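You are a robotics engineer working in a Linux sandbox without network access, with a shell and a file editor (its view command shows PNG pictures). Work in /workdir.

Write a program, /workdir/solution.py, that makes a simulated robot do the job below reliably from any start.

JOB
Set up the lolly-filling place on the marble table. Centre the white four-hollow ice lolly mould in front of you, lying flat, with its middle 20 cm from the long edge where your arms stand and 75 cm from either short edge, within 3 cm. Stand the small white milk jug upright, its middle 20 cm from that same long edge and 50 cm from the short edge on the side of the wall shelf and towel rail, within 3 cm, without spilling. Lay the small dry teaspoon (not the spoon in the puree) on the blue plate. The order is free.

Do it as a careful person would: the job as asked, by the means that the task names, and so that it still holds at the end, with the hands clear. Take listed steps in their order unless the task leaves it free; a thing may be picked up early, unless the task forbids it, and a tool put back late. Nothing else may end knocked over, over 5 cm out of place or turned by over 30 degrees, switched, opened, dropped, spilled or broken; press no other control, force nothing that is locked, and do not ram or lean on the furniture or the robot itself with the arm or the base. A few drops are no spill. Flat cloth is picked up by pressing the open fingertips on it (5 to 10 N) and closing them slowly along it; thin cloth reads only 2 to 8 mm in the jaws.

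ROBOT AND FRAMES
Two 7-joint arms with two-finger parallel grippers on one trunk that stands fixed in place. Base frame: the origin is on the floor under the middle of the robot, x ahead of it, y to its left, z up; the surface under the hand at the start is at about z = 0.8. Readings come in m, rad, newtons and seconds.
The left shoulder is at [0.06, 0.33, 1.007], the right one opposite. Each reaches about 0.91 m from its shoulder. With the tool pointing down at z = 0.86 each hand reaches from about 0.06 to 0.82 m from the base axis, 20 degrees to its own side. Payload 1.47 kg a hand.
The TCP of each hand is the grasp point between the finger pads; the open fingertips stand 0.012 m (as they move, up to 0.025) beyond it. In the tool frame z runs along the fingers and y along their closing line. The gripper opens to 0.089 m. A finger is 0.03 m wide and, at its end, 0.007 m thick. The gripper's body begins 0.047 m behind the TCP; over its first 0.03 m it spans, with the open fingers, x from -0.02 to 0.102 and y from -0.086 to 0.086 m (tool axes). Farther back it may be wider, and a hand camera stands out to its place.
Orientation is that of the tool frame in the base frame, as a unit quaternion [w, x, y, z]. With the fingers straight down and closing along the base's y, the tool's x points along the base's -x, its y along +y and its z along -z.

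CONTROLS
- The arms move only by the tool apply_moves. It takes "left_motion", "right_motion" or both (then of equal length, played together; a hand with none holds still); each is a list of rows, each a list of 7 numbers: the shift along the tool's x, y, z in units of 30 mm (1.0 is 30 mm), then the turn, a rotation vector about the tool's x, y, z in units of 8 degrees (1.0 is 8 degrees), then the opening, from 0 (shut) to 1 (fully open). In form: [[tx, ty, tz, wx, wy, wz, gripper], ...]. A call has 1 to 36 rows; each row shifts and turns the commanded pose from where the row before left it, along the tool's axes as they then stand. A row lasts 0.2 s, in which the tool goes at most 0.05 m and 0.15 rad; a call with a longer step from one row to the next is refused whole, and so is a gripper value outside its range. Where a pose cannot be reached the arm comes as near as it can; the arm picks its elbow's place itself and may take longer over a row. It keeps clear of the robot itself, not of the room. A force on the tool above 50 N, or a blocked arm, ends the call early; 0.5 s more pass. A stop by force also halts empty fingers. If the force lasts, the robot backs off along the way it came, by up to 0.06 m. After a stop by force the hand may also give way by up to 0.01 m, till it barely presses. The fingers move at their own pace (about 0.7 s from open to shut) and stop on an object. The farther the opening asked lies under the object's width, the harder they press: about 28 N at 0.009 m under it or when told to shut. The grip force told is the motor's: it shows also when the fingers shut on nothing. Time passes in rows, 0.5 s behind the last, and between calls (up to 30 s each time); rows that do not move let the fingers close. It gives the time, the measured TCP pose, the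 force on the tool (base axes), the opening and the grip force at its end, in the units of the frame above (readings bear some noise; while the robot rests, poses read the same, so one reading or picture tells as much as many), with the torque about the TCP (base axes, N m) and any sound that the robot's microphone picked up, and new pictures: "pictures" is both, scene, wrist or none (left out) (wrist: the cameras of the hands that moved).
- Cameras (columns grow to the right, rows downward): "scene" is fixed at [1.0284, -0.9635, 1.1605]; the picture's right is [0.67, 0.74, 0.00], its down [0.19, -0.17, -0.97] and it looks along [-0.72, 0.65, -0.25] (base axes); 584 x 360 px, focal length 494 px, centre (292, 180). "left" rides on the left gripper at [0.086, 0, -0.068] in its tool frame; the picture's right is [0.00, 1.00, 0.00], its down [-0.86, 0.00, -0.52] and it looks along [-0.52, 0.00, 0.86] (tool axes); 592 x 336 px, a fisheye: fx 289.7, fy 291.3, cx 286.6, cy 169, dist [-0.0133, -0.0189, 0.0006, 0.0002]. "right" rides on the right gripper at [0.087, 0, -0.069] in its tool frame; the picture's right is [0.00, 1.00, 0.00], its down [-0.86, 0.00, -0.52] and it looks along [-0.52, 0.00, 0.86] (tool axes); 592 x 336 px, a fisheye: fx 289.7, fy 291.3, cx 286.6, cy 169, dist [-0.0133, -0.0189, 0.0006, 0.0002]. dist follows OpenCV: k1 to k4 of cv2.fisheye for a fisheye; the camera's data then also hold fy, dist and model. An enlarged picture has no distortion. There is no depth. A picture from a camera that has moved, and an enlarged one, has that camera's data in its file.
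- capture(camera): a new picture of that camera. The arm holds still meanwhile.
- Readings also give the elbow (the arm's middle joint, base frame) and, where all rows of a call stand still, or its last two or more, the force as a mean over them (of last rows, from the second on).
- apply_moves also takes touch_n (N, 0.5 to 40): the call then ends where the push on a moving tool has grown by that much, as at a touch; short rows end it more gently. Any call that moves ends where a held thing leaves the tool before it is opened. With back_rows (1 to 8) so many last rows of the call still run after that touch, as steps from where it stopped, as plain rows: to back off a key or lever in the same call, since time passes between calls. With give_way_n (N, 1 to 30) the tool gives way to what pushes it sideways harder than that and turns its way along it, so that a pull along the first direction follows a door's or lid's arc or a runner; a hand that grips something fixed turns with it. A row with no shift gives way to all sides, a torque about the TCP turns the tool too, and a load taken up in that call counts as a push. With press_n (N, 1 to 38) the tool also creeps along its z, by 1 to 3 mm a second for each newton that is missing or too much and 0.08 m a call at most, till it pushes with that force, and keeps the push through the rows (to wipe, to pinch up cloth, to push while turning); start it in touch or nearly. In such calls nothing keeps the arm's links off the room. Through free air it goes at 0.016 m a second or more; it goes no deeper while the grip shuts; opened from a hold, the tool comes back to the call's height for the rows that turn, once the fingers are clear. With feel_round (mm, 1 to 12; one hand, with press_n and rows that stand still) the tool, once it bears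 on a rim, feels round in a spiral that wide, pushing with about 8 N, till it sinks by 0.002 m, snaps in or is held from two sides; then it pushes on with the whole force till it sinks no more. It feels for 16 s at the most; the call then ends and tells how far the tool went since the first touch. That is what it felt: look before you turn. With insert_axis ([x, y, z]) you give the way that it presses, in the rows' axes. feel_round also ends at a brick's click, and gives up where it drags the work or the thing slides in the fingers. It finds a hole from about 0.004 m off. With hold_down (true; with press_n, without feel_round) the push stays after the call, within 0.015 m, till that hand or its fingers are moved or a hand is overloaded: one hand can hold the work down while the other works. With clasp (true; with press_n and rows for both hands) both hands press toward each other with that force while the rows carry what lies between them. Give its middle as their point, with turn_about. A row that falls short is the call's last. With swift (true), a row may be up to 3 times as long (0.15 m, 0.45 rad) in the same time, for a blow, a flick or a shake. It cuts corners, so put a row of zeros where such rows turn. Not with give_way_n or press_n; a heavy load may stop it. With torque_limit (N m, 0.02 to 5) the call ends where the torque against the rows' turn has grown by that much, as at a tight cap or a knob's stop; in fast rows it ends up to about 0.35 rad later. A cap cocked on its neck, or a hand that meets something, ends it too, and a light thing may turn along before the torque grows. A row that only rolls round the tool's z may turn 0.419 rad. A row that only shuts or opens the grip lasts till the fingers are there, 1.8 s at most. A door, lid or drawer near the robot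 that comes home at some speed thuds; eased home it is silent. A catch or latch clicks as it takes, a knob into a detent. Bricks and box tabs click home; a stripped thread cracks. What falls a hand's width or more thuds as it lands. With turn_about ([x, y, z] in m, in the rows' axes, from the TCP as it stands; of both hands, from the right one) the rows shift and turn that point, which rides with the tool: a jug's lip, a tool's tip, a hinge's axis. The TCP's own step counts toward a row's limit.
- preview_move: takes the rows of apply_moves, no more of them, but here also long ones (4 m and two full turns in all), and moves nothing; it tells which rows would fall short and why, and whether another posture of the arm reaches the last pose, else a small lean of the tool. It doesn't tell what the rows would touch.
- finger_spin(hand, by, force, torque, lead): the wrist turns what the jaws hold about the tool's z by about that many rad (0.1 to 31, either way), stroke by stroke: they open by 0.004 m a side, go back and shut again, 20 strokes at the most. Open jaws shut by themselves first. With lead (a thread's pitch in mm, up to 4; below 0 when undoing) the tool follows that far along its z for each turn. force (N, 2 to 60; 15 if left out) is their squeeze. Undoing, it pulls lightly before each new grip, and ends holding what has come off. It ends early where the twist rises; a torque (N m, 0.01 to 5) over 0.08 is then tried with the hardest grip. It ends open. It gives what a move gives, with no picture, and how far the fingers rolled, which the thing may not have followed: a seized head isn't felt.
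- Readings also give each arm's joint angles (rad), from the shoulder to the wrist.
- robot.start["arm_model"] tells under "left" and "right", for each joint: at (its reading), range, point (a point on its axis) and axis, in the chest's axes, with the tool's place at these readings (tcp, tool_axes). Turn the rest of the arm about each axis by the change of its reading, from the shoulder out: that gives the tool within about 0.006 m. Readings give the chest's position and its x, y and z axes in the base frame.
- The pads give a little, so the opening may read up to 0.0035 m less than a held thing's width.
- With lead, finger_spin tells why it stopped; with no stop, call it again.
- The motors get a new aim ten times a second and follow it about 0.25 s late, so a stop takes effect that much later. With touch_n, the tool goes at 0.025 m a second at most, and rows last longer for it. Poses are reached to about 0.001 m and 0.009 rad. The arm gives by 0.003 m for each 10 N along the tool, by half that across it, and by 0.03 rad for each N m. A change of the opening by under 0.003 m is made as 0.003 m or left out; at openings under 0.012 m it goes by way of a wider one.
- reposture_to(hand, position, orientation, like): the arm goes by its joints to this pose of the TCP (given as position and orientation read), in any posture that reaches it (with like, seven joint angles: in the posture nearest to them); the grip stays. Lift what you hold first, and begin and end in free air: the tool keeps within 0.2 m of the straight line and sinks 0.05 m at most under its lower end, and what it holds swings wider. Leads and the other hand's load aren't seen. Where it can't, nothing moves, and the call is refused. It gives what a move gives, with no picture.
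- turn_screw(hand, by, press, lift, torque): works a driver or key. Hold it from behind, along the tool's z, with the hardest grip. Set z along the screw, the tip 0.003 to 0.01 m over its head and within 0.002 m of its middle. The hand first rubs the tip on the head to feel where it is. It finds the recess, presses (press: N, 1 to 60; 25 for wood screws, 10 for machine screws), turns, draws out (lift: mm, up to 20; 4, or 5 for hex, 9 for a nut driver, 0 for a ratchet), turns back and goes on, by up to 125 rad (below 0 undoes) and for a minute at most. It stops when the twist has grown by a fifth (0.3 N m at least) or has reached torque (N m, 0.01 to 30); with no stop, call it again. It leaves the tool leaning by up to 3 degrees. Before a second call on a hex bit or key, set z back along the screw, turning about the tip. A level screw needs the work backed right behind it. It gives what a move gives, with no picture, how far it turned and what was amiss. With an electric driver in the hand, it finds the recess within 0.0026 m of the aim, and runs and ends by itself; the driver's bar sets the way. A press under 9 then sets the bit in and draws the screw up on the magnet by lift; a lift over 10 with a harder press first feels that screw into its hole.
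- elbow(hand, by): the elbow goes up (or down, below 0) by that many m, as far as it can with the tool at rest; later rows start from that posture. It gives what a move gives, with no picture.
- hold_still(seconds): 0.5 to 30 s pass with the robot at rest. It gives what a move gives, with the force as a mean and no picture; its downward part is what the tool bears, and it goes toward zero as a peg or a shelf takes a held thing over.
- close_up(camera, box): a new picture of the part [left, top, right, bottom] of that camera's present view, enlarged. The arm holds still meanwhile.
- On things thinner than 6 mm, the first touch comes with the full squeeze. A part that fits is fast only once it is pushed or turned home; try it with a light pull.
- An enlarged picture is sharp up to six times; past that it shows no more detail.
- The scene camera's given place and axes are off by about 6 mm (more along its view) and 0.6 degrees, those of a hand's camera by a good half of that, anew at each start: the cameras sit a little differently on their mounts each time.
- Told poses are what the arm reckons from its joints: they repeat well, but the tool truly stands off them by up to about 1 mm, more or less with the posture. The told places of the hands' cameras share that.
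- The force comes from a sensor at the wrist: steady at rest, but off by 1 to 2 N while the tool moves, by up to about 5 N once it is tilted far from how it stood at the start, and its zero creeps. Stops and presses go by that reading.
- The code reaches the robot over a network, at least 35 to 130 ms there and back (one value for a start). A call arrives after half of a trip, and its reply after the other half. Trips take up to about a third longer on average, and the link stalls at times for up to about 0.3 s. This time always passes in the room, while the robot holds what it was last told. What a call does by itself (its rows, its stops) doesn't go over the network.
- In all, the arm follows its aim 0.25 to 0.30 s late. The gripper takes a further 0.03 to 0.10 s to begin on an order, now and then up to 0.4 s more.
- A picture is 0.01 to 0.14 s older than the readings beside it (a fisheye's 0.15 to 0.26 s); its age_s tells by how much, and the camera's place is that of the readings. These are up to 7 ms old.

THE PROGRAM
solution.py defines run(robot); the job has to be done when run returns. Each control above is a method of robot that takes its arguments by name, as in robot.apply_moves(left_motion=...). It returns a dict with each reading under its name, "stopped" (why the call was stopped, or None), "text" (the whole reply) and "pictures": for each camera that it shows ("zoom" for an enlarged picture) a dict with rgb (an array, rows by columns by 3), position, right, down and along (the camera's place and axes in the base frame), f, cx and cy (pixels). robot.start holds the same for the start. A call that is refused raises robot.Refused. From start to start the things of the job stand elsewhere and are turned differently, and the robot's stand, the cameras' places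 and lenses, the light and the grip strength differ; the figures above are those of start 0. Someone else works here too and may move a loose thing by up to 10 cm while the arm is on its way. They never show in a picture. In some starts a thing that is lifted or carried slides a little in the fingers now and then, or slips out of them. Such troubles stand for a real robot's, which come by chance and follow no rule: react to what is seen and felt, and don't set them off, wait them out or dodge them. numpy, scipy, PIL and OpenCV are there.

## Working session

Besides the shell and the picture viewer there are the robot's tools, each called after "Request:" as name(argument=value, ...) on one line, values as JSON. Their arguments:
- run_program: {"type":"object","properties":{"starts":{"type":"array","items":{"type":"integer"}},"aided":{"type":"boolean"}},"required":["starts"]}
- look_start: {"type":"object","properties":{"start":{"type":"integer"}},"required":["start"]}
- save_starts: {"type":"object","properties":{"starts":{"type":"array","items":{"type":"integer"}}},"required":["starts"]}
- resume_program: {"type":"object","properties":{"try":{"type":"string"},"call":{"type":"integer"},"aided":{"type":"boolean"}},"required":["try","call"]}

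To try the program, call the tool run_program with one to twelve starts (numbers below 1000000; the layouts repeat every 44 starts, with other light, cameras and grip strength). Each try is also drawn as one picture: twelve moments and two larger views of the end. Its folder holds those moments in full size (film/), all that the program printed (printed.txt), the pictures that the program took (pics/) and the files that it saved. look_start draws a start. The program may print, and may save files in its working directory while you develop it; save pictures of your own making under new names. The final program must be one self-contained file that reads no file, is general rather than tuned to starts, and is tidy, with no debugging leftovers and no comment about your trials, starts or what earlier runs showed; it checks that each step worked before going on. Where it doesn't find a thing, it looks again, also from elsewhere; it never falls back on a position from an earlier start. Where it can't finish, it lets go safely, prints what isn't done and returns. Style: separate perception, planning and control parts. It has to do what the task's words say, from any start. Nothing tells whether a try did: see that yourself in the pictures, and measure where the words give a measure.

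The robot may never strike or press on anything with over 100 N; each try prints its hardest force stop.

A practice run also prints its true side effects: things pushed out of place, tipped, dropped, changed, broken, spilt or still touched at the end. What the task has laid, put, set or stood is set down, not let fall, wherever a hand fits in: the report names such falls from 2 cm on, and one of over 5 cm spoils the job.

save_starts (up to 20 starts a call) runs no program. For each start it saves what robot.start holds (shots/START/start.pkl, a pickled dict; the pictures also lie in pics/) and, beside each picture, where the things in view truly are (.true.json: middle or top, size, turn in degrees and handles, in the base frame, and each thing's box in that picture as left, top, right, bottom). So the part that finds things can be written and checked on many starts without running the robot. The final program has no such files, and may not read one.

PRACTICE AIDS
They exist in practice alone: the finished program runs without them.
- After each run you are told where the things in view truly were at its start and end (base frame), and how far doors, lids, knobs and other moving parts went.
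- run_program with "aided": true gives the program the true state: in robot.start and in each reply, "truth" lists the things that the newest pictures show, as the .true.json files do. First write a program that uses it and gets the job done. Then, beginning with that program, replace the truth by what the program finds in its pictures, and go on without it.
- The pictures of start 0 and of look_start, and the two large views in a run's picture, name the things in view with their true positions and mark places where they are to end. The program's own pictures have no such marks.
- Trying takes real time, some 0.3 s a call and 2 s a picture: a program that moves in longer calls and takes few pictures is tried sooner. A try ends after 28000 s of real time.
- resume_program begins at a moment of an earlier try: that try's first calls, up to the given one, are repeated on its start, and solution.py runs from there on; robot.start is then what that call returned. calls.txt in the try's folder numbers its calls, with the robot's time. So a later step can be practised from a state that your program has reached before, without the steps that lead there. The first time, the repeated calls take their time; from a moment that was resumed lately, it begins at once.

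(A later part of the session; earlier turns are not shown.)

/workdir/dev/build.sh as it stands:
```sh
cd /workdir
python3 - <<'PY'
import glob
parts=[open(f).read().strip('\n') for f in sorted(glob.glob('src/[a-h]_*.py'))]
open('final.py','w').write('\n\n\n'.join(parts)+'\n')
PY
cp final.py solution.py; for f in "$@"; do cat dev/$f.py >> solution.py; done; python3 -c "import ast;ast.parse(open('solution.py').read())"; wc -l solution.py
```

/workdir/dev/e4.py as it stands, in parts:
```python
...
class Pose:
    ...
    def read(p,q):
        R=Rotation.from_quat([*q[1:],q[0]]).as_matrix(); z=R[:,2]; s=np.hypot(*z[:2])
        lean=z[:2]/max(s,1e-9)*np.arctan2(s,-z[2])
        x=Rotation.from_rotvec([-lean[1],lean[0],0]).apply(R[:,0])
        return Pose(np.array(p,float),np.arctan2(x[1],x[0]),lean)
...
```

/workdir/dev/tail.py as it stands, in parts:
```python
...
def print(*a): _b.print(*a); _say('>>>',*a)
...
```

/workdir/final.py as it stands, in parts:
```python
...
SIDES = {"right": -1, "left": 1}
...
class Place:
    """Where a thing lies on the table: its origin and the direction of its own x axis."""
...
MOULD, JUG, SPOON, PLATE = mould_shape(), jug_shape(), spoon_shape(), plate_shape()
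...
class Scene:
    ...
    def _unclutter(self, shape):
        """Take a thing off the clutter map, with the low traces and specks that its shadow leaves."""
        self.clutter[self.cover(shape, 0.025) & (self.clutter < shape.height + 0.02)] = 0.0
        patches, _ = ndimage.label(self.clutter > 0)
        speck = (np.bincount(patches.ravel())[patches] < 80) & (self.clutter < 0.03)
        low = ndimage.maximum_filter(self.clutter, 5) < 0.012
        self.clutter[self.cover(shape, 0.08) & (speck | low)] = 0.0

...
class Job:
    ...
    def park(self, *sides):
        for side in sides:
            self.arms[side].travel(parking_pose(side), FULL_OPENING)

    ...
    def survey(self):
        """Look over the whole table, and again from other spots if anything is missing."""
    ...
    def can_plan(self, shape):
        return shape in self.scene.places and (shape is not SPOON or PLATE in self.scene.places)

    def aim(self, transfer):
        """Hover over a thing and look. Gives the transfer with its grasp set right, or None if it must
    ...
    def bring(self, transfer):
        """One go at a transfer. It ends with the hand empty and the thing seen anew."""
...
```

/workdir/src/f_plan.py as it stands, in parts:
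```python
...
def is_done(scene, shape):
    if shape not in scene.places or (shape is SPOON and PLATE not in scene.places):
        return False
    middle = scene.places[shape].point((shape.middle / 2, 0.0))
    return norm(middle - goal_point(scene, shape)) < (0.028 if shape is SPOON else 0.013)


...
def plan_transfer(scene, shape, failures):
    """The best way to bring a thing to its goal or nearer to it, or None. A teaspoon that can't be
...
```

```bash
cd /workdir && sed -n 1,220p src/c_perc.py
```

```text
# ======================================================================================
# Perception
# ======================================================================================

def blur(image, sigma):
    if np.iscomplexobj(image):
        return blur(image.real, sigma) + 1j * blur(image.imag, sigma)
    return cv2.GaussianBlur(np.ascontiguousarray(image, np.float32), (0, 0), sigma)


class View:
    """One picture of a hand's fisheye camera, with the hand's own fingers masked out."""

    def __init__(self, picture, side, pose, opening, mount):
        self.side = side
        self.told_position = np.array(picture["position"])
        self.told_axes = np.array([picture[k] for k in ("right", "down", "along")])
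        self.correct(mount)
        self.focal = np.array([picture["f"], picture["fy"]], np.float32)
        self.centre = np.array([picture["cx"], picture["cy"]], np.float32)
        self.distortion = [float(k) for k in picture["dist"]]
        log = np.log(picture["rgb"].astype(np.float32) + 12)
        red, green, blue = np.moveaxis(log, -1, 0)
        self.channels = {"grey": log.mean(-1), "blue": blur(blue - (red + green) / 2, 0.8),
                         "warm": blur(red - blue, 0.8)}
        self.usable = self._usable_pixels(pose, opening)

    def correct(self, mount):
        """Allow for the camera's shift and turn on its mount, both in its own axes."""
        self.position = (self.told_position + mount[:3] @ self.told_axes).astype(np.float32)
        self.axes = (Rotation.from_rotvec(mount[3:]).as_matrix().T @ self.told_axes).astype(np.float32)

    def project(self, points):
        local = (np.asarray(points, np.float32) - self.position) @ self.axes.T
        radius = np.hypot(local[..., 0], local[..., 1]) + 1e-9
        angle = np.arctan2(radius, local[..., 2])
        k, square = self.distortion, angle * angle
        bent = angle * (1 + square * (k[0] + square * (k[1] + square * (k[2] + square * k[3]))))
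        return local[..., :2] * (bent / radius)[..., None] * self.focal + self.centre

    def values(self, channel, xy, height):
        """The channel's values at those of the points that the picture shows."""
        pixels = self.project(np.c_[xy, np.full(len(xy), TABLE_Z + height)])[None]
        shown = cv2.remap(self.usable, pixels, None, cv2.INTER_NEAREST) > 0
        return cv2.remap(self.channels[channel], pixels, None, cv2.INTER_LINEAR)[shown]

    def _usable_pixels(self, pose, opening):
        rows, columns = self.channels["grey"].shape
        mask = np.zeros((rows, columns), np.uint8)
        cv2.circle(mask, tuple(int(c) for c in self.centre), int(0.98 * self.focal[0]), 1, -1)
        mask[:2] = mask[-2:] = mask[:, :2] = mask[:, -2:] = 0
        half, tip = opening / 2, fingertip_reach(opening)
        for sign in (-1, 1):
            finger = [(x, sign * y, z) for x in (-0.018, 0.018) for y, z in (
                (half - 0.003, tip + 0.003), (half + 0.011, tip + 0.003),
                (half - 0.003, tip - 0.06), (half + 0.024, tip - 0.05))]
            links = [(x, sign * y, z) for x in (-0.02, 0.021) for y, z in (
                (half, tip - 0.045), (half + 0.030, tip - 0.045), (0.0, -0.06), (half + 0.035, -0.07))]
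            for part in (finger, links):
                pixels = self.project(pose.p + np.array(part) @ pose.axes.T)
                cv2.fillConvexPoly(mask, cv2.convexHull(pixels.astype(np.int32)), 0)
        return mask.astype(np.float32)

    def rectify(self, channel, grid, height):
        """The picture laid onto a level plane, and how far each cell of it can be trusted."""
        points = np.dstack([grid.xy, np.full(grid.shape, TABLE_Z + height, np.float32)])
        pixels = self.project(points)
        image = cv2.remap(self.channels[channel], pixels, None, cv2.INTER_LINEAR, borderMode=cv2.BORDER_REPLICATE)
        usable = cv2.erode(cv2.remap(self.usable, pixels, None, cv2.INTER_NEAREST), np.ones((5, 5), np.uint8))
        ray = points - self.position
        pixel_size = (ray * ray).sum(-1) / (np.abs(ray[..., 2]) * self.focal[0] + 1e-6)
        return image, usable / (1 + (pixel_size / max(0.003, grid.cell)) ** 4)


def gradient(image):
    smooth = blur(image, 0.7)
    return cv2.Sobel(smooth, cv2.CV_32F, 0, 1) + 1j * cv2.Sobel(smooth, cv2.CV_32F, 1, 0)


def edge_field(views, channels, grid, height):
    """Edges at one height, averaged over the views, as complex numbers with twice the normal's
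    angle (light-to-dark and dark-to-light count alike); and which cells were seen."""
    total, trust = np.zeros(grid.shape, np.complex64), np.zeros(grid.shape, np.float32)
    for view, channel in itertools.product(views, channels):
        image, weight = view.rectify(channel, grid, height)
        if weight.max() < 0.1:
            continue
        slope = gradient(image)
        if channel == "grey":
            slope = slope - blur(slope, 2.5)
        size = np.abs(slope)
        grain = 4 * np.median(size[weight > 0.05]) + 1e-3
        total += weight * slope ** 2 / (size ** 2 + grain ** 2)
        trust += weight
    return total / np.maximum(trust, 0.1), np.minimum(trust / 0.1, 1)


class Matcher:
    """Fits a shape's edges to what some views show of a part of the table."""

    def __init__(self, shape, views, grid, floor=0.0):
        self.shape, self.grid = shape, grid
        self.fields, self.layers = {}, []
        for height in sorted({edge[0] for edge in shape.edges}):
            level = [edge[1:] for edge in shape.edges if edge[0] == height]
            points, normals, weights = map(np.concatenate, zip(*level))
            edges, seen = self.fields[height] = edge_field(views, shape.channels, grid, height + floor)
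            self.layers.append((points, weights * np.exp(-2j * normals), np.maximum(weights, 0), edges, seen))
        self.weight = sum(layer[2].sum() for layer in self.layers)

    def _fraction(self, found, seen):
        return found / np.maximum(seen, 0.7 * self.weight)

    def score(self, place):
        found = visible = 0.0
        for points, template, wanted, edges, seen in self.layers:
            at = place.point(points)
            found += (self.grid.sample(edges, at) * template * np.exp(-2j * place.yaw)).real.sum()
            visible += self.grid.sample(seen, at) @ wanted
        return float(self._fraction(found, visible))

    def ceiling(self, place):
        """The most that a match can be trusted, by its telltale edge; hidden parts of that count half."""
        if self.shape.telltale is None:
            return 1.0
        height, points, normals, _ = self.shape.telltale
        edges, seen = (self.grid.sample(image, place.point(points)) for image in self.fields[height])
        return 0.1 + float(np.mean((edges * np.exp(-2j * (normals + place.yaw))).real + 0.33 * (1 - seen)))

    def scan(self):
        """The best score and yaw for each cell, from correlations at all yaws."""
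        size = [fft.next_fast_len(n) for n in self.grid.shape]
        spectra = [(fft.fft2(blur(edges, 0.8), size), fft.fft2(seen, size)) for *_, edges, seen in self.layers]
        best, best_yaw = np.full(size, -1.0), np.zeros(size)
        for yaw in [0.0] if self.shape.round else np.radians(np.arange(0, 360, 4)):
            found = visible = 0
            for (points, template, wanted, _, _), (edges, seen) in zip(self.layers, spectra):
                kernel, cover = np.zeros(size, np.complex64), np.zeros(size, np.float32)
                at = tuple(np.rint(-turned(points, yaw) / self.grid.cell).astype(int).T)
                np.add.at(kernel, at, template * np.exp(-2j * yaw))
                np.add.at(cover, at, wanted)
                found, visible = found + edges * fft.fft2(kernel), visible + seen * fft.fft2(cover)
            score = self._fraction(fft.ifft2(found).real, fft.ifft2(visible).real)
            best_yaw[score > best] = yaw
            best = np.maximum(best, score)
        rows, columns = self.grid.shape
        return best[:rows, :columns], best_yaw[:rows, :columns]

    def refine(self, place):
        def as_place(v):
            return Place(place.xy + v[:2] * 0.002, wrap(place.yaw + v[2] * 0.03))
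        fit = optimize.minimize(lambda v: -self.score(as_place(v)), np.zeros(3), method="Nelder-Mead",
                                options={"initial_simplex": np.vstack([np.zeros(3), np.eye(3)]),
                                         "xatol": 0.05, "fatol": 1e-3})
        return -fit.fun, as_place(fit.x)

    def candidates(self, allowed, count=4):
        """The best few (score, place) among the allowed cells, best first."""
        score, yaws = self.scan()
        score = np.where(allowed, score, -1.0)
        found = []
        for _ in range(count):
            cell = np.unravel_index(score.argmax(), score.shape)
            xy = self.grid.xy[cell].astype(float)
            found.append(max((self.refine(Place(xy, yaws[cell] + flip)) for flip in (0, np.pi)), key=lambda c: c[0]))
            score[np.linalg.norm(self.grid.xy - xy, axis=-1) < 0.02] = -1.0
        return sorted(found, key=lambda c: -c[0])


def veining(view, grid, sigma):
    """The marble's pattern in a view, and a weight that leaves out things and their shadows."""
    image, weight = view.rectify("grey", grid, 0.0)
    size = np.abs(gradient(image))
    strong = size > 5 * np.median(size[weight > 0.05])
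    weight = weight * (cv2.dilate(strong.astype(np.uint8), np.ones((7, 7), np.uint8)) == 0)
    bare = (weight > 0.02).astype(np.float32)
    fine, coarse = (blur(image * bare, s) / (blur(bare, s) + 1e-3) for s in (sigma, 3 * sigma))
    return fine - coarse, weight * cv2.erode(bare, np.ones((5, 5), np.uint8))


def pattern_shift(view, xy, slope):
    """How the pattern's value at these cells changes with each of the six mount errors."""
    ray = np.c_[xy, np.full(len(xy), TABLE_Z)] - view.position
    pull = np.c_[slope.real, slope.imag, -(slope.real * ray[:, 0] + slope.imag * ray[:, 1]) / ray[:, 2]]
    return np.c_[pull @ view.axes.T, np.cross(ray, pull) @ view.axes.T]


def calibrate_mounts(views, grid, on_table):
    """Each hand camera's mount error: the one that makes the marble's pattern agree in all views."""
    sides = list(SIDES)
    mounts = np.zeros(12)
    prior = np.tile([0.004] * 3 + [0.007] * 3, 2) ** -2.0
    for sigma in (2.5, 2.5, 2.5, 1.5, 1.5, 1.0, 1.0, 1.0):
        patterns = [veining(view, grid, sigma) for view in views]
        normal, pull, spread, count = np.zeros((12, 12)), np.zeros(12), 0.0, 0.0
        for i, j in itertools.combinations(range(len(views)), 2):
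            weight = patterns[i][1] * patterns[j][1] * on_table
            both = weight > 0.1
            if both.sum() < 500:
                continue
            slope = gradient((patterns[i][0] + patterns[j][0]) / 2)[both] / (8 * grid.cell)
            misfit = (patterns[i][0] - patterns[j][0])[both]
            weight = weight[both] / (1 + (misfit / (2 * np.median(np.abs(misfit)))) ** 2)
            change = np.zeros((len(misfit), 12))
            for k, sign in ((i, 1), (j, -1)):
                first = 6 * sides.index(views[k].side)
                change[:, first:first + 6] += sign * pattern_shift(views[k], grid.xy[both], slope)
            normal += change.T @ (change * weight[:, None])
            pull += change.T @ (misfit * weight)
            spread += weight @ misfit ** 2
            count += weight.sum()
        noise = 200 * spread / count
        mounts += np.linalg.solve(normal / noise + np.diag(prior), pull / noise - prior * mounts)
        for view in views:
            view.correct(mounts.reshape(2, 6)[sides.index(view.side)])
    return dict(zip(sides, mounts.reshape(2, 6)))
```

```bash
cd /workdir && cat > dev/x_seed.py <<'EOF'

def run(robot):
    job=Job(robot); job.survey(); S=job.scene
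    S.places[SPOON]=Place(np.array([0.526,0.25]),np.radians(-171)); S.floors[SPOON]=0.0; S.scores[SPOON]=0.55; S._unclutter(SPOON)
    for g in range(12):
        if not job.can_plan(SPOON) or is_done(S,SPOON): break
        T=plan_transfer(S,SPOON,job.failures[SPOON])
        if T is None: print('NO PLAN'); break
        T=job.aim(T)
        if T: job.bring(T)
    print('done',is_done(S,SPOON),g)
    job.park(*SIDES)
EOF
bash dev/build.sh tail x_seed
```

```text
1446 solution.py
```

Request:
resume_program(try="030_start104", call=173, aided=true)

```text
start 104: the program ran to its end; ended at 470 s after 46 calls; force stops 0; side effects: none; picture: runs/032_start104/film.png
truly, at the start (base frame, m): milk jug middle [0.35, -0.368, 0.85], turned -90.0 degrees; marble table top [0.65, 0.05, 0.8], turned -90.0 degrees; teaspoon middle [0.7, -0.2, 0.807], turned -90.0 degrees; dessert plate top [0.43, 0.33, 0.806], turned -90.0 degrees; ice lolly mould middle [0.654, -0.022, 0.813], turned -137.0 degrees; lolly stick middle [0.564, -0.335, 0.821], turned -87.0 degrees; side plate middle [0.43, 0.33, 0.81], turned -90.0 degrees; spoon middle [0.669, 0.246, 0.857], turned -50.0 degrees; lolly stick middle [0.584, -0.335, 0.821], turned -92.0 degrees; bowl middle [0.702, 0.207, 0.837], turned -90.0 degrees; lolly stick middle [0.605, -0.335, 0.821], turned -88.0 degrees; saucer middle [0.595, -0.335, 0.81], turned -90.0 degrees; lolly stick middle [0.626, -0.335, 0.821], turned -94.0 degrees
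truly, at the end (base frame, m): milk jug middle [0.35, -0.368, 0.85], turned -90.0 degrees; marble table top [0.65, 0.05, 0.8], turned -90.0 degrees; teaspoon middle [0.43, 0.326, 0.813], turned -146.0 degrees; dessert plate top [0.43, 0.33, 0.806], turned -90.0 degrees; ice lolly mould middle [0.654, -0.022, 0.813], turned -137.0 degrees; dial middle [0.57, 0.52, 0.848], turned to 0.0 degrees (shut 0.0, open 355.0); banana middle [0.55, 0.68, 0.819], turned -78.0 degrees; kitchen timer middle [0.57, 0.52, 0.817], turned -102.0 degrees; side plate middle [0.43, 0.33, 0.81], turned -90.0 degrees; silicone spatula middle [0.62, -0.57, 0.806], turned -8.0 degrees; lolly stick middle [0.564, -0.335, 0.821], turned -87.0 degrees
truly, parts that move: dial turns from 0 (shut) to 355 (open) degrees: 0 at the start, 0 to 0 on the way, 0 at the end; kitchen scale tare button slides from 0 (shut) to 2 (open) mm: -0 at the start, -0 to -0 on the way, -0 at the end
done True 1
```

```bash
cd /workdir && grep -m1 -A45 "PLAN teaspoon" runs/032_start104/trace.txt | grep -v "cand\|unmoved" | cut -c1-200
```

```text
PLAN teaspoon ('left', 3.1, (-0.012, 0), array([ 5., -0.]), 'floor', 0.0, np.False_, 0.42, True, 1.54, array([0.4302, 0.3331]), -171, np.float64(0.03))
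left to [0.5357 0.2515 0.9662] v 0.2 t None err [-0.001  -0.0014 -0.0009]  [0.6, 0.0, -0.2] 0.0216 q7 0.346 elb 1.301 [0.1068, 0.322] 438.9 
  look 13 left
  match teaspoon 1 True (0.54, array([0.5261, 0.253 ]), -172, 0.0)
left to [0.5358 0.2544 0.8862] v 0.08 t None err [-0.0001  0.0008  0.0005]  [0.4, 0.1, -0.1] 0.0216 q7 0.332 elb 1.295 [0.135, 0.3151] 441.4 
  look 14 left
left to [0.5358 0.2544 0.8462] v 0.025 t 4.0 err [-0.0001  0.0003  0.    ]  [0.5, 0.2, -0.1] 0.0216 q7 0.307 elb 1.288 [0.1572, 0.3089] 444.7 
  look 15 left
left to [0.5357 0.2547 0.8212] v 0.008 t 3.0 err [ 0.0002 -0.0002  0.0054] stopped in row 14 (left hand): the force on the tool changed [0.4, 0.0, 0.1] 0.0216 q7 0.305 elb 1.2831 [0.1681, 0.3061] 448.
left to [0.5359 0.2545 0.8276] v 0.01 t None err [-0.0003 -0.0002  0.0001]  [0.6, 0.2, -0.3] 0.0216 q7 0.305 elb 1.284 [0.1669, 0.3071] 449.2 
grip 0.0 0.0072 [1.1, 0.5, 1.8]
left to [0.5464 0.2219 0.8335] v 0.06 t None err [ 0.0009 -0.0001 -0.0006]  [0.6, 0.4, -0.4] 0.0029 q7 0.375 elb 1.2791 [0.176, 0.2979] 452.8 
left to [0.5473 0.2218 0.8562] v 0.03 t None err [-0.0002  0.0003 -0.0009]  [0.8, 0.2, -0.6] 0.0029 q7 0.375 elb 1.2841 [0.1642, 0.302] 454.9 
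left to [0.4399 0.3346 0.8562] v 0.1 t None err [-0.0006 -0.0001 -0.0002]  [0.8, 0.4, -0.5] 0.0029 q7 0.209 elb 1.305 [0.061, 0.34] 457.7 
  look 16 left
  match plate 1 True (0.92, array([0.43 , 0.332]), 1, 0.0)
left to [0.4393 0.3345 0.8202] v 0.008 t 3.5 err [0.0008 0.     0.0146] stopped in row 15 (left hand): the force on the tool changed [0.7, 0.3, 0.2] 0.0029 q7 0.199 elb 1.304 [0.0781, 0.337] 461.5 
grip 0.022 0.0221 [0.6, -0.2, -0.3]
left to [0.4401 0.3345 0.9662] v 0.08 t None err [-0.0008  0.     -0.0006]  [0.5, 0.3, -0.5] 0.0221 q7 0.218 elb 1.2989 [0.004, 0.3481] 466.3 
  look 17 left
  match teaspoon 1 True (0.56, array([0.4321, 0.3285]), -145, 0.007)
  look 18 left
  match plate 1 True (0.98, array([0.4307, 0.3316]), -180, 0.0)
== end of go
>>> done True 1
left to [0.33 0.58 1.1 ] v 0.2 t None err [-0.0001  0.0005  0.0002]  [0.5, 0.3, -0.5] 0.0888 q7 0.129 elb 1.2941 [-0.0181, 0.3419] 469.7 
```

```bash
cd /workdir && rm -rf /tmp/src_v33 && cp -r src /tmp/src_v33 && bash dev/build.sh && cmp final.py solution.py && awk 'length>120' solution.py; grep -n -i "debug\|trial\|truth\|open(\|start [0-9]\|todo\|pickle" solution.py; python3 - <<'EOF'
import ast,re
s=open('/workdir/solution.py').read(); t=ast.parse(s)
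names=[n.name for n in ast.walk(t) if isinstance(n,(ast.FunctionDef,ast.ClassDef))]+[x.id for n in t.body if isinstance(n,ast.Assign) for tg in n.targets for x in ast.walk(tg) if isinstance(x,ast.Name)]+[(a.asname or a.name) for n in t.body if isinstance(n,(ast.Import,ast.ImportFrom)) for a in n.names]
print('unused',[n for n in set(names) if len(re.findall(r'\b'+n+r'\b',s))<2])
EOF
sed -n 1,45p solution.py; md5sum solution.py
```

```text
1400 solution.py
unused []
"""Set up the lolly-filling place: centre the mould, stand the jug, lay the teaspoon on the plate.

Parts: geometry and the things' shapes, perception (hand cameras), planning (grasps and routes),
control (arm moves and grips), and the job that ties them together.
Units are metres, radians and newtons, in the base frame; a "height" counts from the table top.
"""
import itertools
from collections import Counter
from contextlib import suppress
from dataclasses import dataclass, field, replace

import cv2
import numpy as np
from scipy import fft, ndimage, optimize, sparse
from scipy.sparse.csgraph import dijkstra
from scipy.spatial.transform import Rotation

# ======================================================================================
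# Geometry
# ======================================================================================

TABLE_Z = 0.80
TABLE_LENGTH = 1.50
WORK_DEPTH = 0.80   # how far from the near edge the table is mapped
ARM_REACH = 0.91
SIDES = {"right": -1, "left": 1}


def wrap(angle):
    return (angle + np.pi) % (2 * np.pi) - np.pi


def unit(angle):
    return np.array([np.cos(angle), np.sin(angle)])


def turned(points, angle):
    """Plane points or vectors, turned about the origin."""
    c, s = np.cos(angle), np.sin(angle)
    return np.asarray(points) @ np.array([[c, s], [-s, c]])


def norm(vector):
    return float(np.linalg.norm(vector))

2ca5f35bc53f74c6a5de1216ef264490  solution.py
```

Request:
run_program(starts=[32,33,34,35,36,37,38,39,40,41,42,43])

```text
start 32: the program ran to its end; ended at 271 s after 117 calls; force stops 0; side effects: none; picture: runs/033_start32/film.png
truly, at the start (base frame, m): milk jug middle [0.4, -0.268, 0.85], turned -90.0 degrees; marble table top [0.7, 0.15, 0.8], turned -90.0 degrees; teaspoon middle [0.75, -0.1, 0.807], turned -90.0 degrees; dessert plate top [0.48, 0.43, 0.806], turned -90.0 degrees; ice lolly mould middle [0.704, 0.078, 0.813], turned -137.0 degrees; side plate middle [0.48, 0.43, 0.81], turned -90.0 degrees; spoon middle [0.719, 0.346, 0.857], turned -50.0 degrees; bowl middle [0.752, 0.307, 0.837], turned -90.0 degrees; lolly stick middle [0.614, -0.235, 0.821], turned -87.0 degrees; lolly stick middle [0.634, -0.235, 0.821], turned -92.0 degrees; lolly stick middle [0.655, -0.235, 0.821], turned -88.0 degrees; saucer middle [0.645, -0.235, 0.81], turned -90.0 degrees; lolly stick middle [0.676, -0.235, 0.821], turned -94.0 degrees
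truly, at the end (base frame, m): milk jug middle [0.475, -0.109, 0.85], turned -90.0 degrees; marble table top [0.7, 0.15, 0.8], turned -90.0 degrees; teaspoon middle [0.479, 0.43, 0.813], turned 179.0 degrees; dessert plate top [0.48, 0.43, 0.806], turned -90.0 degrees; ice lolly mould middle [0.463, 0.148, 0.813], turned -90.0 degrees; side plate middle [0.48, 0.43, 0.81], turned -90.0 degrees; dial middle [0.62, 0.62, 0.848], turned to 0.0 degrees (shut 0.0, open 355.0); kitchen timer middle [0.62, 0.62, 0.817], turned -102.0 degrees; banana middle [0.6, 0.78, 0.819], turned -78.0 degrees
truly, parts that move: dial turns from 0 (shut) to 355 (open) degrees: 0 at the start, 0 to 0 on the way, 0 at the end
teaspoon: it does not show where it was
The mould, the jug and the teaspoon are in place.

start 33: the program ran to its end; ended at 277 s after 115 calls; force stops 0; side effects: none; picture: runs/033_start33/film.png
truly, at the start (base frame, m): milk jug middle [0.3, -0.368, 0.85], turned -90.0 degrees; marble table top [0.6, 0.05, 0.8], turned -90.0 degrees; teaspoon middle [0.65, -0.2, 0.807], turned -90.0 degrees; dessert plate top [0.38, 0.33, 0.806], turned -90.0 degrees; ice lolly mould middle [0.604, -0.022, 0.813], turned -137.0 degrees; spoon middle [0.619, 0.246, 0.857], turned -50.0 degrees; bowl middle [0.652, 0.207, 0.837], turned -90.0 degrees; side plate middle [0.38, 0.33, 0.81], turned -90.0 degrees; lolly stick middle [0.514, -0.335, 0.821], turned -87.0 degrees; lolly stick middle [0.534, -0.335, 0.821], turned -92.0 degrees; lolly stick middle [0.555, -0.335, 0.821], turned -88.0 degrees; saucer middle [0.545, -0.335, 0.81], turned -90.0 degrees; lolly stick middle [0.576, -0.335, 0.821], turned -94.0 degrees; lettuce middle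 [0.808, 0.169, 0.844], turned -90.0 degrees; dial middle [0.52, 0.52, 0.848], turned to 0.0 degrees (shut 0.0, open 355.0)
truly, at the end (base frame, m): milk jug middle [0.376, -0.213, 0.85], turned -88.0 degrees; marble table top [0.6, 0.05, 0.8], turned -90.0 degrees; teaspoon middle [0.379, 0.329, 0.813], turned 163.0 degrees; dessert plate top [0.38, 0.33, 0.806], turned -90.0 degrees; ice lolly mould middle [0.37, 0.049, 0.813], turned -90.0 degrees; dial middle [0.52, 0.52, 0.848], turned to 0.0 degrees (shut 0.0, open 355.0); banana middle [0.5, 0.68, 0.819], turned -78.0 degrees; kitchen timer middle [0.52, 0.52, 0.817], turned -102.0 degrees; side plate middle [0.38, 0.33, 0.81], turned -90.0 degrees; silicone spatula middle [0.57, -0.57, 0.806], turned -8.0 degrees; lolly stick middle [0.514, -0.335, 0.821], turned -87.0 degrees; lolly stick middle [0.534, -0.335, 0.821], turned -92.0 degrees; lolly stick middle [0.555, -0.335, 0.821], turned -88.0 degrees; saucer middle [0.545, -0.335, 0.81], turned -90.0 degrees; lolly stick middle [0.576, -0.335, 0.821], turned -94.0 degrees
truly, parts that move: dial turns from 0 (shut) to 355 (open) degrees: 0 at the start, 0 to 0 on the way, 0 at the end; kitchen scale tare button slides from 0 (shut) to 2 (open) mm: -0 at the start, -0 to -0 on the way, -0 at the end
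mould: it does not show where it was
The mould, the jug and the teaspoon are in place.

start 34: the program ran to its end; ended at 257 s after 109 calls; force stops 0; side effects: none; picture: runs/033_start34/film.png
truly, at the start (base frame, m): milk jug middle [0.4, -0.368, 0.85], turned -90.0 degrees; marble table top [0.7, 0.05, 0.8], turned -90.0 degrees; teaspoon middle [0.75, -0.2, 0.807], turned -90.0 degrees; dessert plate top [0.48, 0.33, 0.806], turned -90.0 degrees; ice lolly mould middle [0.704, -0.022, 0.813], turned -137.0 degrees; lolly stick middle [0.614, -0.335, 0.821], turned -87.0 degrees; lolly stick middle [0.634, -0.335, 0.821], turned -92.0 degrees; lolly stick middle [0.655, -0.335, 0.821], turned -88.0 degrees; saucer middle [0.645, -0.335, 0.81], turned -90.0 degrees; lolly stick middle [0.676, -0.335, 0.821], turned -94.0 degrees; side plate middle [0.48, 0.33, 0.81], turned -90.0 degrees; spoon middle [0.719, 0.246, 0.857], turned -50.0 degrees; silicone spatula middle [0.67, -0.57, 0.806], turned -8.0 degrees
truly, at the end (base frame, m): milk jug middle [0.476, -0.208, 0.85], turned -88.0 degrees; marble table top [0.7, 0.05, 0.8], turned -90.0 degrees; teaspoon middle [0.478, 0.331, 0.813], turned 164.0 degrees; dessert plate top [0.48, 0.33, 0.806], turned -90.0 degrees; ice lolly mould middle [0.463, 0.049, 0.813], turned -90.0 degrees; dial middle [0.62, 0.52, 0.848], turned to 0.0 degrees (shut 0.0, open 355.0); banana middle [0.6, 0.68, 0.819], turned -78.0 degrees; kitchen timer middle [0.62, 0.52, 0.817], turned -102.0 degrees; side plate middle [0.48, 0.33, 0.81], turned -90.0 degrees
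truly, parts that move: dial turns from 0 (shut) to 355 (open) degrees: 0 at the start, 0 to 0 on the way, 0 at the end; kitchen scale tare button slides from 0 (shut) to 2 (open) mm: -0 at the start, -0 to -0 on the way, -0 at the end
The mould, the jug and the teaspoon are in place.

start 35: the program ran to its end; ended at 229 s after 87 calls; force stops 0; side effects: none; picture: runs/033_start35/film.png
truly, at the start (base frame, m): milk jug middle [0.3, -0.268, 0.85], turned -90.0 degrees; marble table top [0.6, 0.15, 0.8], turned -90.0 degrees; teaspoon middle [0.65, -0.1, 0.807], turned -90.0 degrees; dessert plate top [0.38, 0.43, 0.806], turned -90.0 degrees; ice lolly mould middle [0.604, 0.078, 0.813], turned -137.0 degrees; spoon middle [0.619, 0.346, 0.857], turned -50.0 degrees; bowl middle [0.652, 0.307, 0.837], turned -90.0 degrees; side plate middle [0.38, 0.43, 0.81], turned -90.0 degrees; lolly stick middle [0.514, -0.235, 0.821], turned -87.0 degrees; lettuce middle [0.808, 0.269, 0.844], turned -90.0 degrees; lolly stick middle [0.534, -0.235, 0.821], turned -92.0 degrees; dial middle [0.52, 0.62, 0.848], turned to 0.0 degrees (shut 0.0, open 355.0); lolly stick middle [0.555, -0.235, 0.821], turned -88.0 degrees; saucer middle [0.545, -0.235, 0.81], turned -90.0 degrees; lolly stick middle [0.576, -0.235, 0.821], turned -94.0 degrees; kitchen timer middle [0.52, 0.62, 0.817], turned -102.0 degrees
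truly, at the end (base frame, m): milk jug middle [0.377, -0.108, 0.85], turned -88.0 degrees; marble table top [0.6, 0.15, 0.8], turned -90.0 degrees; teaspoon middle [0.384, 0.43, 0.813], turned -15.0 degrees; dessert plate top [0.38, 0.43, 0.806], turned -90.0 degrees; ice lolly mould middle [0.364, 0.149, 0.813], turned -90.0 degrees; dial middle [0.52, 0.62, 0.848], turned to 0.0 degrees (shut 0.0, open 355.0); side plate middle [0.38, 0.43, 0.81], turned -90.0 degrees; kitchen timer middle [0.52, 0.62, 0.817], turned -102.0 degrees; banana middle [0.5, 0.78, 0.819], turned -78.0 degrees; silicone spatula middle [0.57, -0.47, 0.806], turned -8.0 degrees
truly, parts that move: dial turns from 0 (shut) to 355 (open) degrees: 0 at the start, 0 to 0 on the way, 0 at the end
The mould, the jug and the teaspoon are in place.

start 36: the program ran to its end; ended at 237 s after 92 calls; force stops 0; side effects: none; picture: runs/033_start36/film.png
truly, at the start (base frame, m): milk jug middle [0.3, -0.418, 0.85], turned -90.0 degrees; marble table top [0.6, 0.0, 0.8], turned -90.0 degrees; teaspoon middle [0.65, -0.25, 0.807], turned -90.0 degrees; dessert plate top [0.38, 0.28, 0.806], turned -90.0 degrees; ice lolly mould middle [0.604, -0.072, 0.813], turned -137.0 degrees; lolly stick middle [0.514, -0.385, 0.821], turned -87.0 degrees; lolly stick middle [0.534, -0.385, 0.821], turned -92.0 degrees; lolly stick middle [0.555, -0.385, 0.821], turned -88.0 degrees; lolly stick middle [0.576, -0.385, 0.821], turned -94.0 degrees; saucer middle [0.545, -0.385, 0.81], turned -90.0 degrees; side plate middle [0.38, 0.28, 0.81], turned -90.0 degrees; spoon middle [0.619, 0.196, 0.857], turned -50.0 degrees; silicone spatula middle [0.57, -0.62, 0.806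], turned -8.0 degrees; bowl middle [0.652, 0.157, 0.837], turned -90.0 degrees
truly, at the end (base frame, m): milk jug middle [0.376, -0.26, 0.85], turned -91.0 degrees; marble table top [0.6, 0.0, 0.8], turned -90.0 degrees; teaspoon middle [0.382, 0.28, 0.813], turned -135.0 degrees; dessert plate top [0.38, 0.28, 0.806], turned -90.0 degrees; ice lolly mould middle [0.367, -0.001, 0.813], turned -90.0 degrees; banana middle [0.5, 0.63, 0.819], turned -78.0 degrees; dial middle [0.52, 0.47, 0.848], turned to 0.0 degrees (shut 0.0, open 355.0); kitchen timer middle [0.52, 0.47, 0.817], turned -102.0 degrees; lolly stick middle [0.514, -0.385, 0.821], turned -87.0 degrees; lolly stick middle [0.534, -0.385, 0.821], turned -92.0 degrees; silicone spatula middle [0.57, -0.62, 0.806], turned -8.0 degrees; lolly stick middle [0.555, -0.385, 0.821], turned -88.0 degrees; saucer middle [0.545, -0.385, 0.81], turned -90.0 degrees; lolly stick middle [0.576, -0.385, 0.821], turned -94.0 degrees; side plate middle [0.38, 0.28, 0.81], turned -90.0 degrees
truly, parts that move: dial turns from 0 (shut) to 355 (open) degrees: 0 at the start, 0 to 0 on the way, 0 at the end; kitchen scale tare button slides from 0 (shut) to 2 (open) mm: -0 at the start, -0 to -0 on the way, -0 at the end
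The mould, the jug and the teaspoon are in place.

start 37: the program ran to its end; ended at 225 s after 92 calls; force stops 0; side effects: none; picture: runs/033_start37/film.png
truly, at the start (base frame, m): milk jug middle [0.35, -0.468, 0.85], turned -90.0 degrees; marble table top [0.65, -0.05, 0.8], turned -90.0 degrees; teaspoon middle [0.7, -0.3, 0.807], turned -90.0 degrees; dessert plate top [0.43, 0.23, 0.806], turned -90.0 degrees; ice lolly mould middle [0.654, -0.122, 0.813], turned -137.0 degrees; side plate middle [0.43, 0.23, 0.81], turned -90.0 degrees; spoon middle [0.669, 0.146, 0.857], turned -50.0 degrees; bowl middle [0.702, 0.107, 0.837], turned -90.0 degrees; lolly stick middle [0.564, -0.435, 0.821], turned -87.0 degrees; lolly stick middle [0.584, -0.435, 0.821], turned -92.0 degrees; lolly stick middle [0.605, -0.435, 0.821], turned -88.0 degrees; saucer middle [0.595, -0.435, 0.81], turned -90.0 degrees; dial middle [0.57, 0.42, 0.848], turned to 0.0 degrees (shut 0.0, open 355.0); lolly stick middle [0.626, -0.435, 0.821], turned -94.0 degrees; kitchen timer middle [0.57, 0.42, 0.817], turned -102.0 degrees; lettuce middle [0.858, 0.069, 0.844], turned -90.0 degrees
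truly, at the end (base frame, m): milk jug middle [0.424, -0.312, 0.85], turned -90.0 degrees; marble table top [0.65, -0.05, 0.8], turned -90.0 degrees; teaspoon middle [0.427, 0.226, 0.813], turned 165.0 degrees; dessert plate top [0.43, 0.23, 0.806], turned -90.0 degrees; ice lolly mould middle [0.416, -0.051, 0.813], turned -90.0 degrees; banana middle [0.55, 0.58, 0.819], turned -78.0 degrees; dial middle [0.57, 0.42, 0.848], turned to 0.0 degrees (shut 0.0, open 355.0); lolly stick middle [0.564, -0.435, 0.821], turned -87.0 degrees; kitchen timer middle [0.57, 0.42, 0.817], turned -102.0 degrees; lolly stick middle [0.584, -0.435, 0.821], turned -92.0 degrees; lolly stick middle [0.605, -0.435, 0.821], turned -88.0 degrees; saucer middle [0.595, -0.435, 0.81], turned -90.0 degrees; lolly stick middle [0.626, -0.435, 0.821], turned -94.0 degrees; silicone spatula middle [0.62, -0.67, 0.806], turned -8.0 degrees
truly, parts that move: dial turns from 0 (shut) to 355 (open) degrees: 0 at the start, 0 to 0 on the way, 0 at the end; kitchen scale tare button slides from 0 (shut) to 2 (open) mm: -0 at the start, -0 to -0 on the way, -0 at the end
The mould, the jug and the teaspoon are in place.

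start 38: the program ran to its end; ended at 245 s after 98 calls; force stops 0; side effects: none; picture: runs/033_start38/film.png
truly, at the start (base frame, m): milk jug middle [0.35, -0.418, 0.85], turned -90.0 degrees; marble table top [0.65, 0.0, 0.8], turned -90.0 degrees; teaspoon middle [0.7, -0.25, 0.807], turned -90.0 degrees; dessert plate top [0.43, 0.28, 0.806], turned -90.0 degrees; ice lolly mould middle [0.654, -0.072, 0.813], turned -137.0 degrees; lolly stick middle [0.564, -0.385, 0.821], turned -87.0 degrees; lolly stick middle [0.584, -0.385, 0.821], turned -92.0 degrees; lolly stick middle [0.605, -0.385, 0.821], turned -88.0 degrees; saucer middle [0.595, -0.385, 0.81], turned -90.0 degrees; lolly stick middle [0.626, -0.385, 0.821], turned -94.0 degrees; side plate middle [0.43, 0.28, 0.81], turned -90.0 degrees; spoon middle [0.669, 0.196, 0.857], turned -50.0 degrees; bowl middle [0.702, 0.157, 0.837], turned -90.0 degrees; dial middle [0.57, 0.47, 0.848], turned to 0.0 degrees (shut 0.0, open 355.0)
truly, at the end (base frame, m): milk jug middle [0.424, -0.263, 0.85], turned -86.0 degrees; marble table top [0.65, 0.0, 0.8], turned -90.0 degrees; teaspoon middle [0.433, 0.277, 0.813], turned -11.0 degrees; dessert plate top [0.43, 0.28, 0.806], turned -90.0 degrees; ice lolly mould middle [0.415, 0.0, 0.813], turned -90.0 degrees; banana middle [0.55, 0.63, 0.819], turned -78.0 degrees; dial middle [0.57, 0.47, 0.848], turned to 0.0 degrees (shut 0.0, open 355.0); kitchen timer middle [0.57, 0.47, 0.817], turned -102.0 degrees; lolly stick middle [0.564, -0.385, 0.821], turned -87.0 degrees; lolly stick middle [0.584, -0.385, 0.821], turned -92.0 degrees; side plate middle [0.43, 0.28, 0.81], turned -90.0 degrees; lolly stick middle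 [0.605, -0.385, 0.821], turned -88.0 degrees; saucer middle [0.595, -0.385, 0.81], turned -90.0 degrees; silicone spatula middle [0.62, -0.62, 0.806], turned -8.0 degrees
truly, parts that move: dial turns from 0 (shut) to 355 (open) degrees: 0 at the start, 0 to 0 on the way, 0 at the end; kitchen scale tare button slides from 0 (shut) to 2 (open) mm: -0 at the start, -0 to -0 on the way, -0 at the end
teaspoon: it does not show where it was
The mould, the jug and the teaspoon are in place.

start 39: the program ran to its end; ended at 303 s after 133 calls; force stops 0; side effects: none; picture: runs/033_start39/film.png
truly, at the start (base frame, m): milk jug middle [0.4, -0.368, 0.85], turned -90.0 degrees; marble table top [0.7, 0.05, 0.8], turned -90.0 degrees; teaspoon middle [0.75, -0.2, 0.807], turned -90.0 degrees; dessert plate top [0.48, 0.33, 0.806], turned -90.0 degrees; ice lolly mould middle [0.704, -0.022, 0.813], turned -137.0 degrees; side plate middle [0.48, 0.33, 0.81], turned -90.0 degrees; lolly stick middle [0.614, -0.335, 0.821], turned -87.0 degrees; lolly stick middle [0.634, -0.335, 0.821], turned -92.0 degrees; lolly stick middle [0.655, -0.335, 0.821], turned -88.0 degrees; spoon middle [0.719, 0.246, 0.857], turned -50.0 degrees; saucer middle [0.645, -0.335, 0.81], turned -90.0 degrees; bowl middle [0.752, 0.207, 0.837], turned -90.0 degrees; lolly stick middle [0.676, -0.335, 0.821], turned -94.0 degrees
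truly, at the end (base frame, m): milk jug middle [0.476, -0.206, 0.85], turned -90.0 degrees; marble table top [0.7, 0.05, 0.8], turned -90.0 degrees; teaspoon middle [0.48, 0.329, 0.813], turned -145.0 degrees; dessert plate top [0.48, 0.33, 0.806], turned -90.0 degrees; ice lolly mould middle [0.469, 0.049, 0.813], turned -90.0 degrees; dial middle [0.62, 0.52, 0.848], turned to 0.0 degrees (shut 0.0, open 355.0); banana middle [0.6, 0.68, 0.819], turned -78.0 degrees; kitchen timer middle [0.62, 0.52, 0.817], turned -102.0 degrees; side plate middle [0.48, 0.33, 0.81], turned -90.0 degrees
truly, parts that move: dial turns from 0 (shut) to 355 (open) degrees: 0 at the start, 0 to 0 on the way, 0 at the end; kitchen scale tare button slides from 0 (shut) to 2 (open) mm: -0 at the start, -0 to -0 on the way, -0 at the end
teaspoon: it does not show where it was
jug: the carry was stopped short
The mould, the jug and the teaspoon are in place.

start 40: the program ran to its end; ended at 272 s after 118 calls; force stops 0; side effects: none; picture: runs/033_start40/film.png
truly, at the start (base frame, m): milk jug middle [0.3, -0.268, 0.85], turned -90.0 degrees; marble table top [0.6, 0.15, 0.8], turned -90.0 degrees; teaspoon middle [0.65, -0.1, 0.807], turned -90.0 degrees; dessert plate top [0.38, 0.43, 0.806], turned -90.0 degrees; ice lolly mould middle [0.604, 0.078, 0.813], turned -137.0 degrees; lolly stick middle [0.514, -0.235, 0.821], turned -87.0 degrees; lolly stick middle [0.534, -0.235, 0.821], turned -92.0 degrees; lolly stick middle [0.555, -0.235, 0.821], turned -88.0 degrees; saucer middle [0.545, -0.235, 0.81], turned -90.0 degrees; lolly stick middle [0.576, -0.235, 0.821], turned -94.0 degrees; spoon middle [0.619, 0.346, 0.857], turned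 -50.0 degrees; bowl middle [0.652, 0.307, 0.837], turned -90.0 degrees; side plate middle [0.38, 0.43, 0.81], turned -90.0 degrees
truly, at the end (base frame, m): milk jug middle [0.381, -0.11, 0.85], turned -74.0 degrees; marble table top [0.6, 0.15, 0.8], turned -90.0 degrees; teaspoon middle [0.382, 0.431, 0.813], turned -14.0 degrees; dessert plate top [0.38, 0.43, 0.806], turned -90.0 degrees; ice lolly mould middle [0.366, 0.151, 0.813], turned -90.0 degrees; dial middle [0.52, 0.62, 0.848], turned to 0.0 degrees (shut 0.0, open 355.0); side plate middle [0.38, 0.43, 0.81], turned -90.0 degrees; kitchen timer middle [0.52, 0.62, 0.817], turned -102.0 degrees; banana middle [0.5, 0.78, 0.819], turned -78.0 degrees; silicone spatula middle [0.57, -0.47, 0.806], turned -8.0 degrees
truly, parts that move: dial turns from 0 (shut) to 355 (open) degrees: 0 at the start, 0 to 0 on the way, 0 at the end
teaspoon: it slipped out of the fingers
jug: the carry was stopped short
The mould, the jug and the teaspoon are in place.

start 41: the program ran to its end; ended at 232 s after 90 calls; force stops 0; side effects: none; picture: runs/033_start41/film.png
truly, at the start (base frame, m): milk jug middle [0.3, -0.468, 0.85], turned -90.0 degrees; marble table top [0.6, -0.05, 0.8], turned -90.0 degrees; teaspoon middle [0.65, -0.3, 0.807], turned -90.0 degrees; dessert plate top [0.38, 0.23, 0.806], turned -90.0 degrees; ice lolly mould middle [0.604, -0.122, 0.813], turned -137.0 degrees; spoon middle [0.619, 0.146, 0.857], turned -50.0 degrees; lolly stick middle [0.514, -0.435, 0.821], turned -87.0 degrees; bowl middle [0.652, 0.107, 0.837], turned -90.0 degrees; lolly stick middle [0.534, -0.435, 0.821], turned -92.0 degrees; lolly stick middle [0.555, -0.435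, 0.821], turned -88.0 degrees; saucer middle [0.545, -0.435, 0.81], turned -90.0 degrees; lolly stick middle [0.576, -0.435, 0.821], turned -94.0 degrees; side plate middle [0.38, 0.23, 0.81], turned -90.0 degrees; linen drawer middle [0.407, -0.345, 0.698], slid to 0.0 (shut 0.0, open 0.34); lettuce middle [0.808, 0.07, 0.844], turned -90.0 degrees; cutlery drawer middle [0.407, 0.245, 0.698], slid to 0.0 (shut 0.0, open 0.34)
truly, at the end (base frame, m): milk jug middle [0.376, -0.308, 0.85], turned -87.0 degrees; marble table top [0.6, -0.05, 0.8], turned -90.0 degrees; teaspoon middle [0.375, 0.232, 0.813], turned 166.0 degrees; dessert plate top [0.38, 0.23, 0.806], turned -90.0 degrees; ice lolly mould middle [0.366, -0.048, 0.813], turned -90.0 degrees; banana middle [0.5, 0.58, 0.819], turned -78.0 degrees; dial middle [0.52, 0.42, 0.848], turned to 0.0 degrees (shut 0.0, open 355.0); lolly stick middle [0.514, -0.435, 0.821], turned -87.0 degrees; lolly stick middle [0.534, -0.435, 0.821], turned -92.0 degrees; kitchen timer middle [0.52, 0.42, 0.817], turned -102.0 degrees; lolly stick middle [0.555, -0.435, 0.821], turned -88.0 degrees; saucer middle [0.545, -0.435, 0.81], turned -90.0 degrees; lolly stick middle [0.576, -0.435, 0.821], turned -94.0 degrees; silicone spatula middle [0.57, -0.67, 0.806], turned -8.0 degrees
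truly, parts that move: linen drawer slides from 0 (shut) to 340 (open) mm: 0 at the start, 0 to 0 on the way, 0 at the end; cutlery drawer slides from 0 (shut) to 340 (open) mm: 0 at the start, 0 to 0 on the way, 0 at the end; dial turns from 0 (shut) to 355 (open) degrees: 0 at the start, 0 to 0 on the way, 0 at the end; kitchen scale tare button slides from 0 (shut) to 2 (open) mm: -0 at the start, -0 to -0 on the way, -0 at the end
The mould, the jug and the teaspoon are in place.

start 42: the program ran to its end; ended at 271 s after 115 calls; force stops 0; side effects: none; picture: runs/033_start42/film.png
truly, at the start (base frame, m): milk jug middle [0.3, -0.318, 0.85], turned -90.0 degrees; marble table top [0.6, 0.1, 0.8], turned -90.0 degrees; teaspoon middle [0.65, -0.15, 0.807], turned -90.0 degrees; dessert plate top [0.38, 0.38, 0.806], turned -90.0 degrees; ice lolly mould middle [0.604, 0.028, 0.813], turned -137.0 degrees; lolly stick middle [0.514, -0.285, 0.821], turned -87.0 degrees; lolly stick middle [0.534, -0.285, 0.821], turned -92.0 degrees; lolly stick middle [0.555, -0.285, 0.821], turned -88.0 degrees; saucer middle [0.545, -0.285, 0.81], turned -90.0 degrees; lolly stick middle [0.576, -0.285, 0.821], turned -94.0 degrees; spoon middle [0.619, 0.296, 0.857], turned -50.0 degrees; bowl middle [0.652, 0.257, 0.837], turned -90.0 degrees; side plate middle [0.38, 0.38, 0.81], turned -90.0 degrees; silicone spatula middle [0.57, -0.52, 0.806], turned -8.0 degrees; lettuce middle [0.808, 0.219, 0.844], turned -90.0 degrees
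truly, at the end (base frame, m): milk jug middle [0.376, -0.16, 0.85], turned -90.0 degrees; marble table top [0.6, 0.1, 0.8], turned -90.0 degrees; teaspoon middle [0.381, 0.382, 0.813], turned -31.0 degrees; dessert plate top [0.38, 0.38, 0.806], turned -90.0 degrees; ice lolly mould middle [0.365, 0.099, 0.813], turned -90.0 degrees; dial middle [0.52, 0.57, 0.848], turned to 0.0 degrees (shut 0.0, open 355.0); kitchen timer middle [0.52, 0.57, 0.817], turned -102.0 degrees; side plate middle [0.38, 0.38, 0.81], turned -90.0 degrees; banana middle [0.5, 0.73, 0.819], turned -78.0 degrees; silicone spatula middle [0.57, -0.52, 0.806], turned -8.0 degrees; lolly stick middle [0.514, -0.285, 0.821], turned -87.0 degrees
truly, parts that move: dial turns from 0 (shut) to 355 (open) degrees: 0 at the start, 0 to 0 on the way, 0 at the end
teaspoon: it does not show where it was
The mould, the jug and the teaspoon are in place.

start 43: the program ran to its end; ended at 231 s after 91 calls; force stops 0; side effects: none; picture: runs/033_start43/film.png
truly, at the start (base frame, m): milk jug middle [0.3, -0.318, 0.85], turned -90.0 degrees; marble table top [0.6, 0.1, 0.8], turned -90.0 degrees; teaspoon middle [0.65, -0.15, 0.807], turned -90.0 degrees; dessert plate top [0.38, 0.38, 0.806], turned -90.0 degrees; ice lolly mould middle [0.604, 0.028, 0.813], turned -137.0 degrees; lolly stick middle [0.514, -0.285, 0.821], turned -87.0 degrees; lolly stick middle [0.534, -0.285, 0.821], turned -92.0 degrees; lolly stick middle [0.555, -0.285, 0.821], turned -88.0 degrees; saucer middle [0.545, -0.285, 0.81], turned -90.0 degrees; lolly stick middle [0.576, -0.285, 0.821], turned -94.0 degrees; spoon middle [0.619, 0.296, 0.857], turned -50.0 degrees;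 bowl middle [0.652, 0.257, 0.837], turned -90.0 degrees; side plate middle [0.38, 0.38, 0.81], turned -90.0 degrees; linen drawer middle [0.407, -0.195, 0.698], slid to 0.0 (shut 0.0, open 0.34); dial middle [0.52, 0.57, 0.848], turned to 0.0 degrees (shut 0.0, open 355.0); lettuce middle [0.808, 0.219, 0.844], turned -90.0 degrees
truly, at the end (base frame, m): milk jug middle [0.375, -0.159, 0.85], turned -91.0 degrees; marble table top [0.6, 0.1, 0.8], turned -90.0 degrees; teaspoon middle [0.377, 0.376, 0.814], turned 3.0 degrees; dessert plate top [0.38, 0.38, 0.806], turned -90.0 degrees; ice lolly mould middle [0.366, 0.1, 0.813], turned -90.0 degrees; dial middle [0.52, 0.57, 0.848], turned to 0.0 degrees (shut 0.0, open 355.0); kitchen timer middle [0.52, 0.57, 0.817], turned -102.0 degrees; side plate middle [0.38, 0.38, 0.81], turned -90.0 degrees; banana middle [0.5, 0.73, 0.819], turned -78.0 degrees; silicone spatula middle [0.57, -0.52, 0.806], turned -8.0 degrees; lolly stick middle [0.514, -0.285, 0.821], turned -87.0 degrees; cutlery drawer middle [0.407, 0.395, 0.698], slid to 0.0 (shut 0.0, open 0.34)
truly, parts that move: linen drawer slides from 0 (shut) to 340 (open) mm: 0 at the start, 0 to 0 on the way, 0 at the end; dial turns from 0 (shut) to 355 (open) degrees: 0 at the start, 0 to 0 on the way, 0 at the end; cutlery drawer slides from 0 (shut) to 340 (open) mm: 0 at the start, 0 to 0 on the way, 0 at the end
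The mould, the jug and the teaspoon are in place.
```

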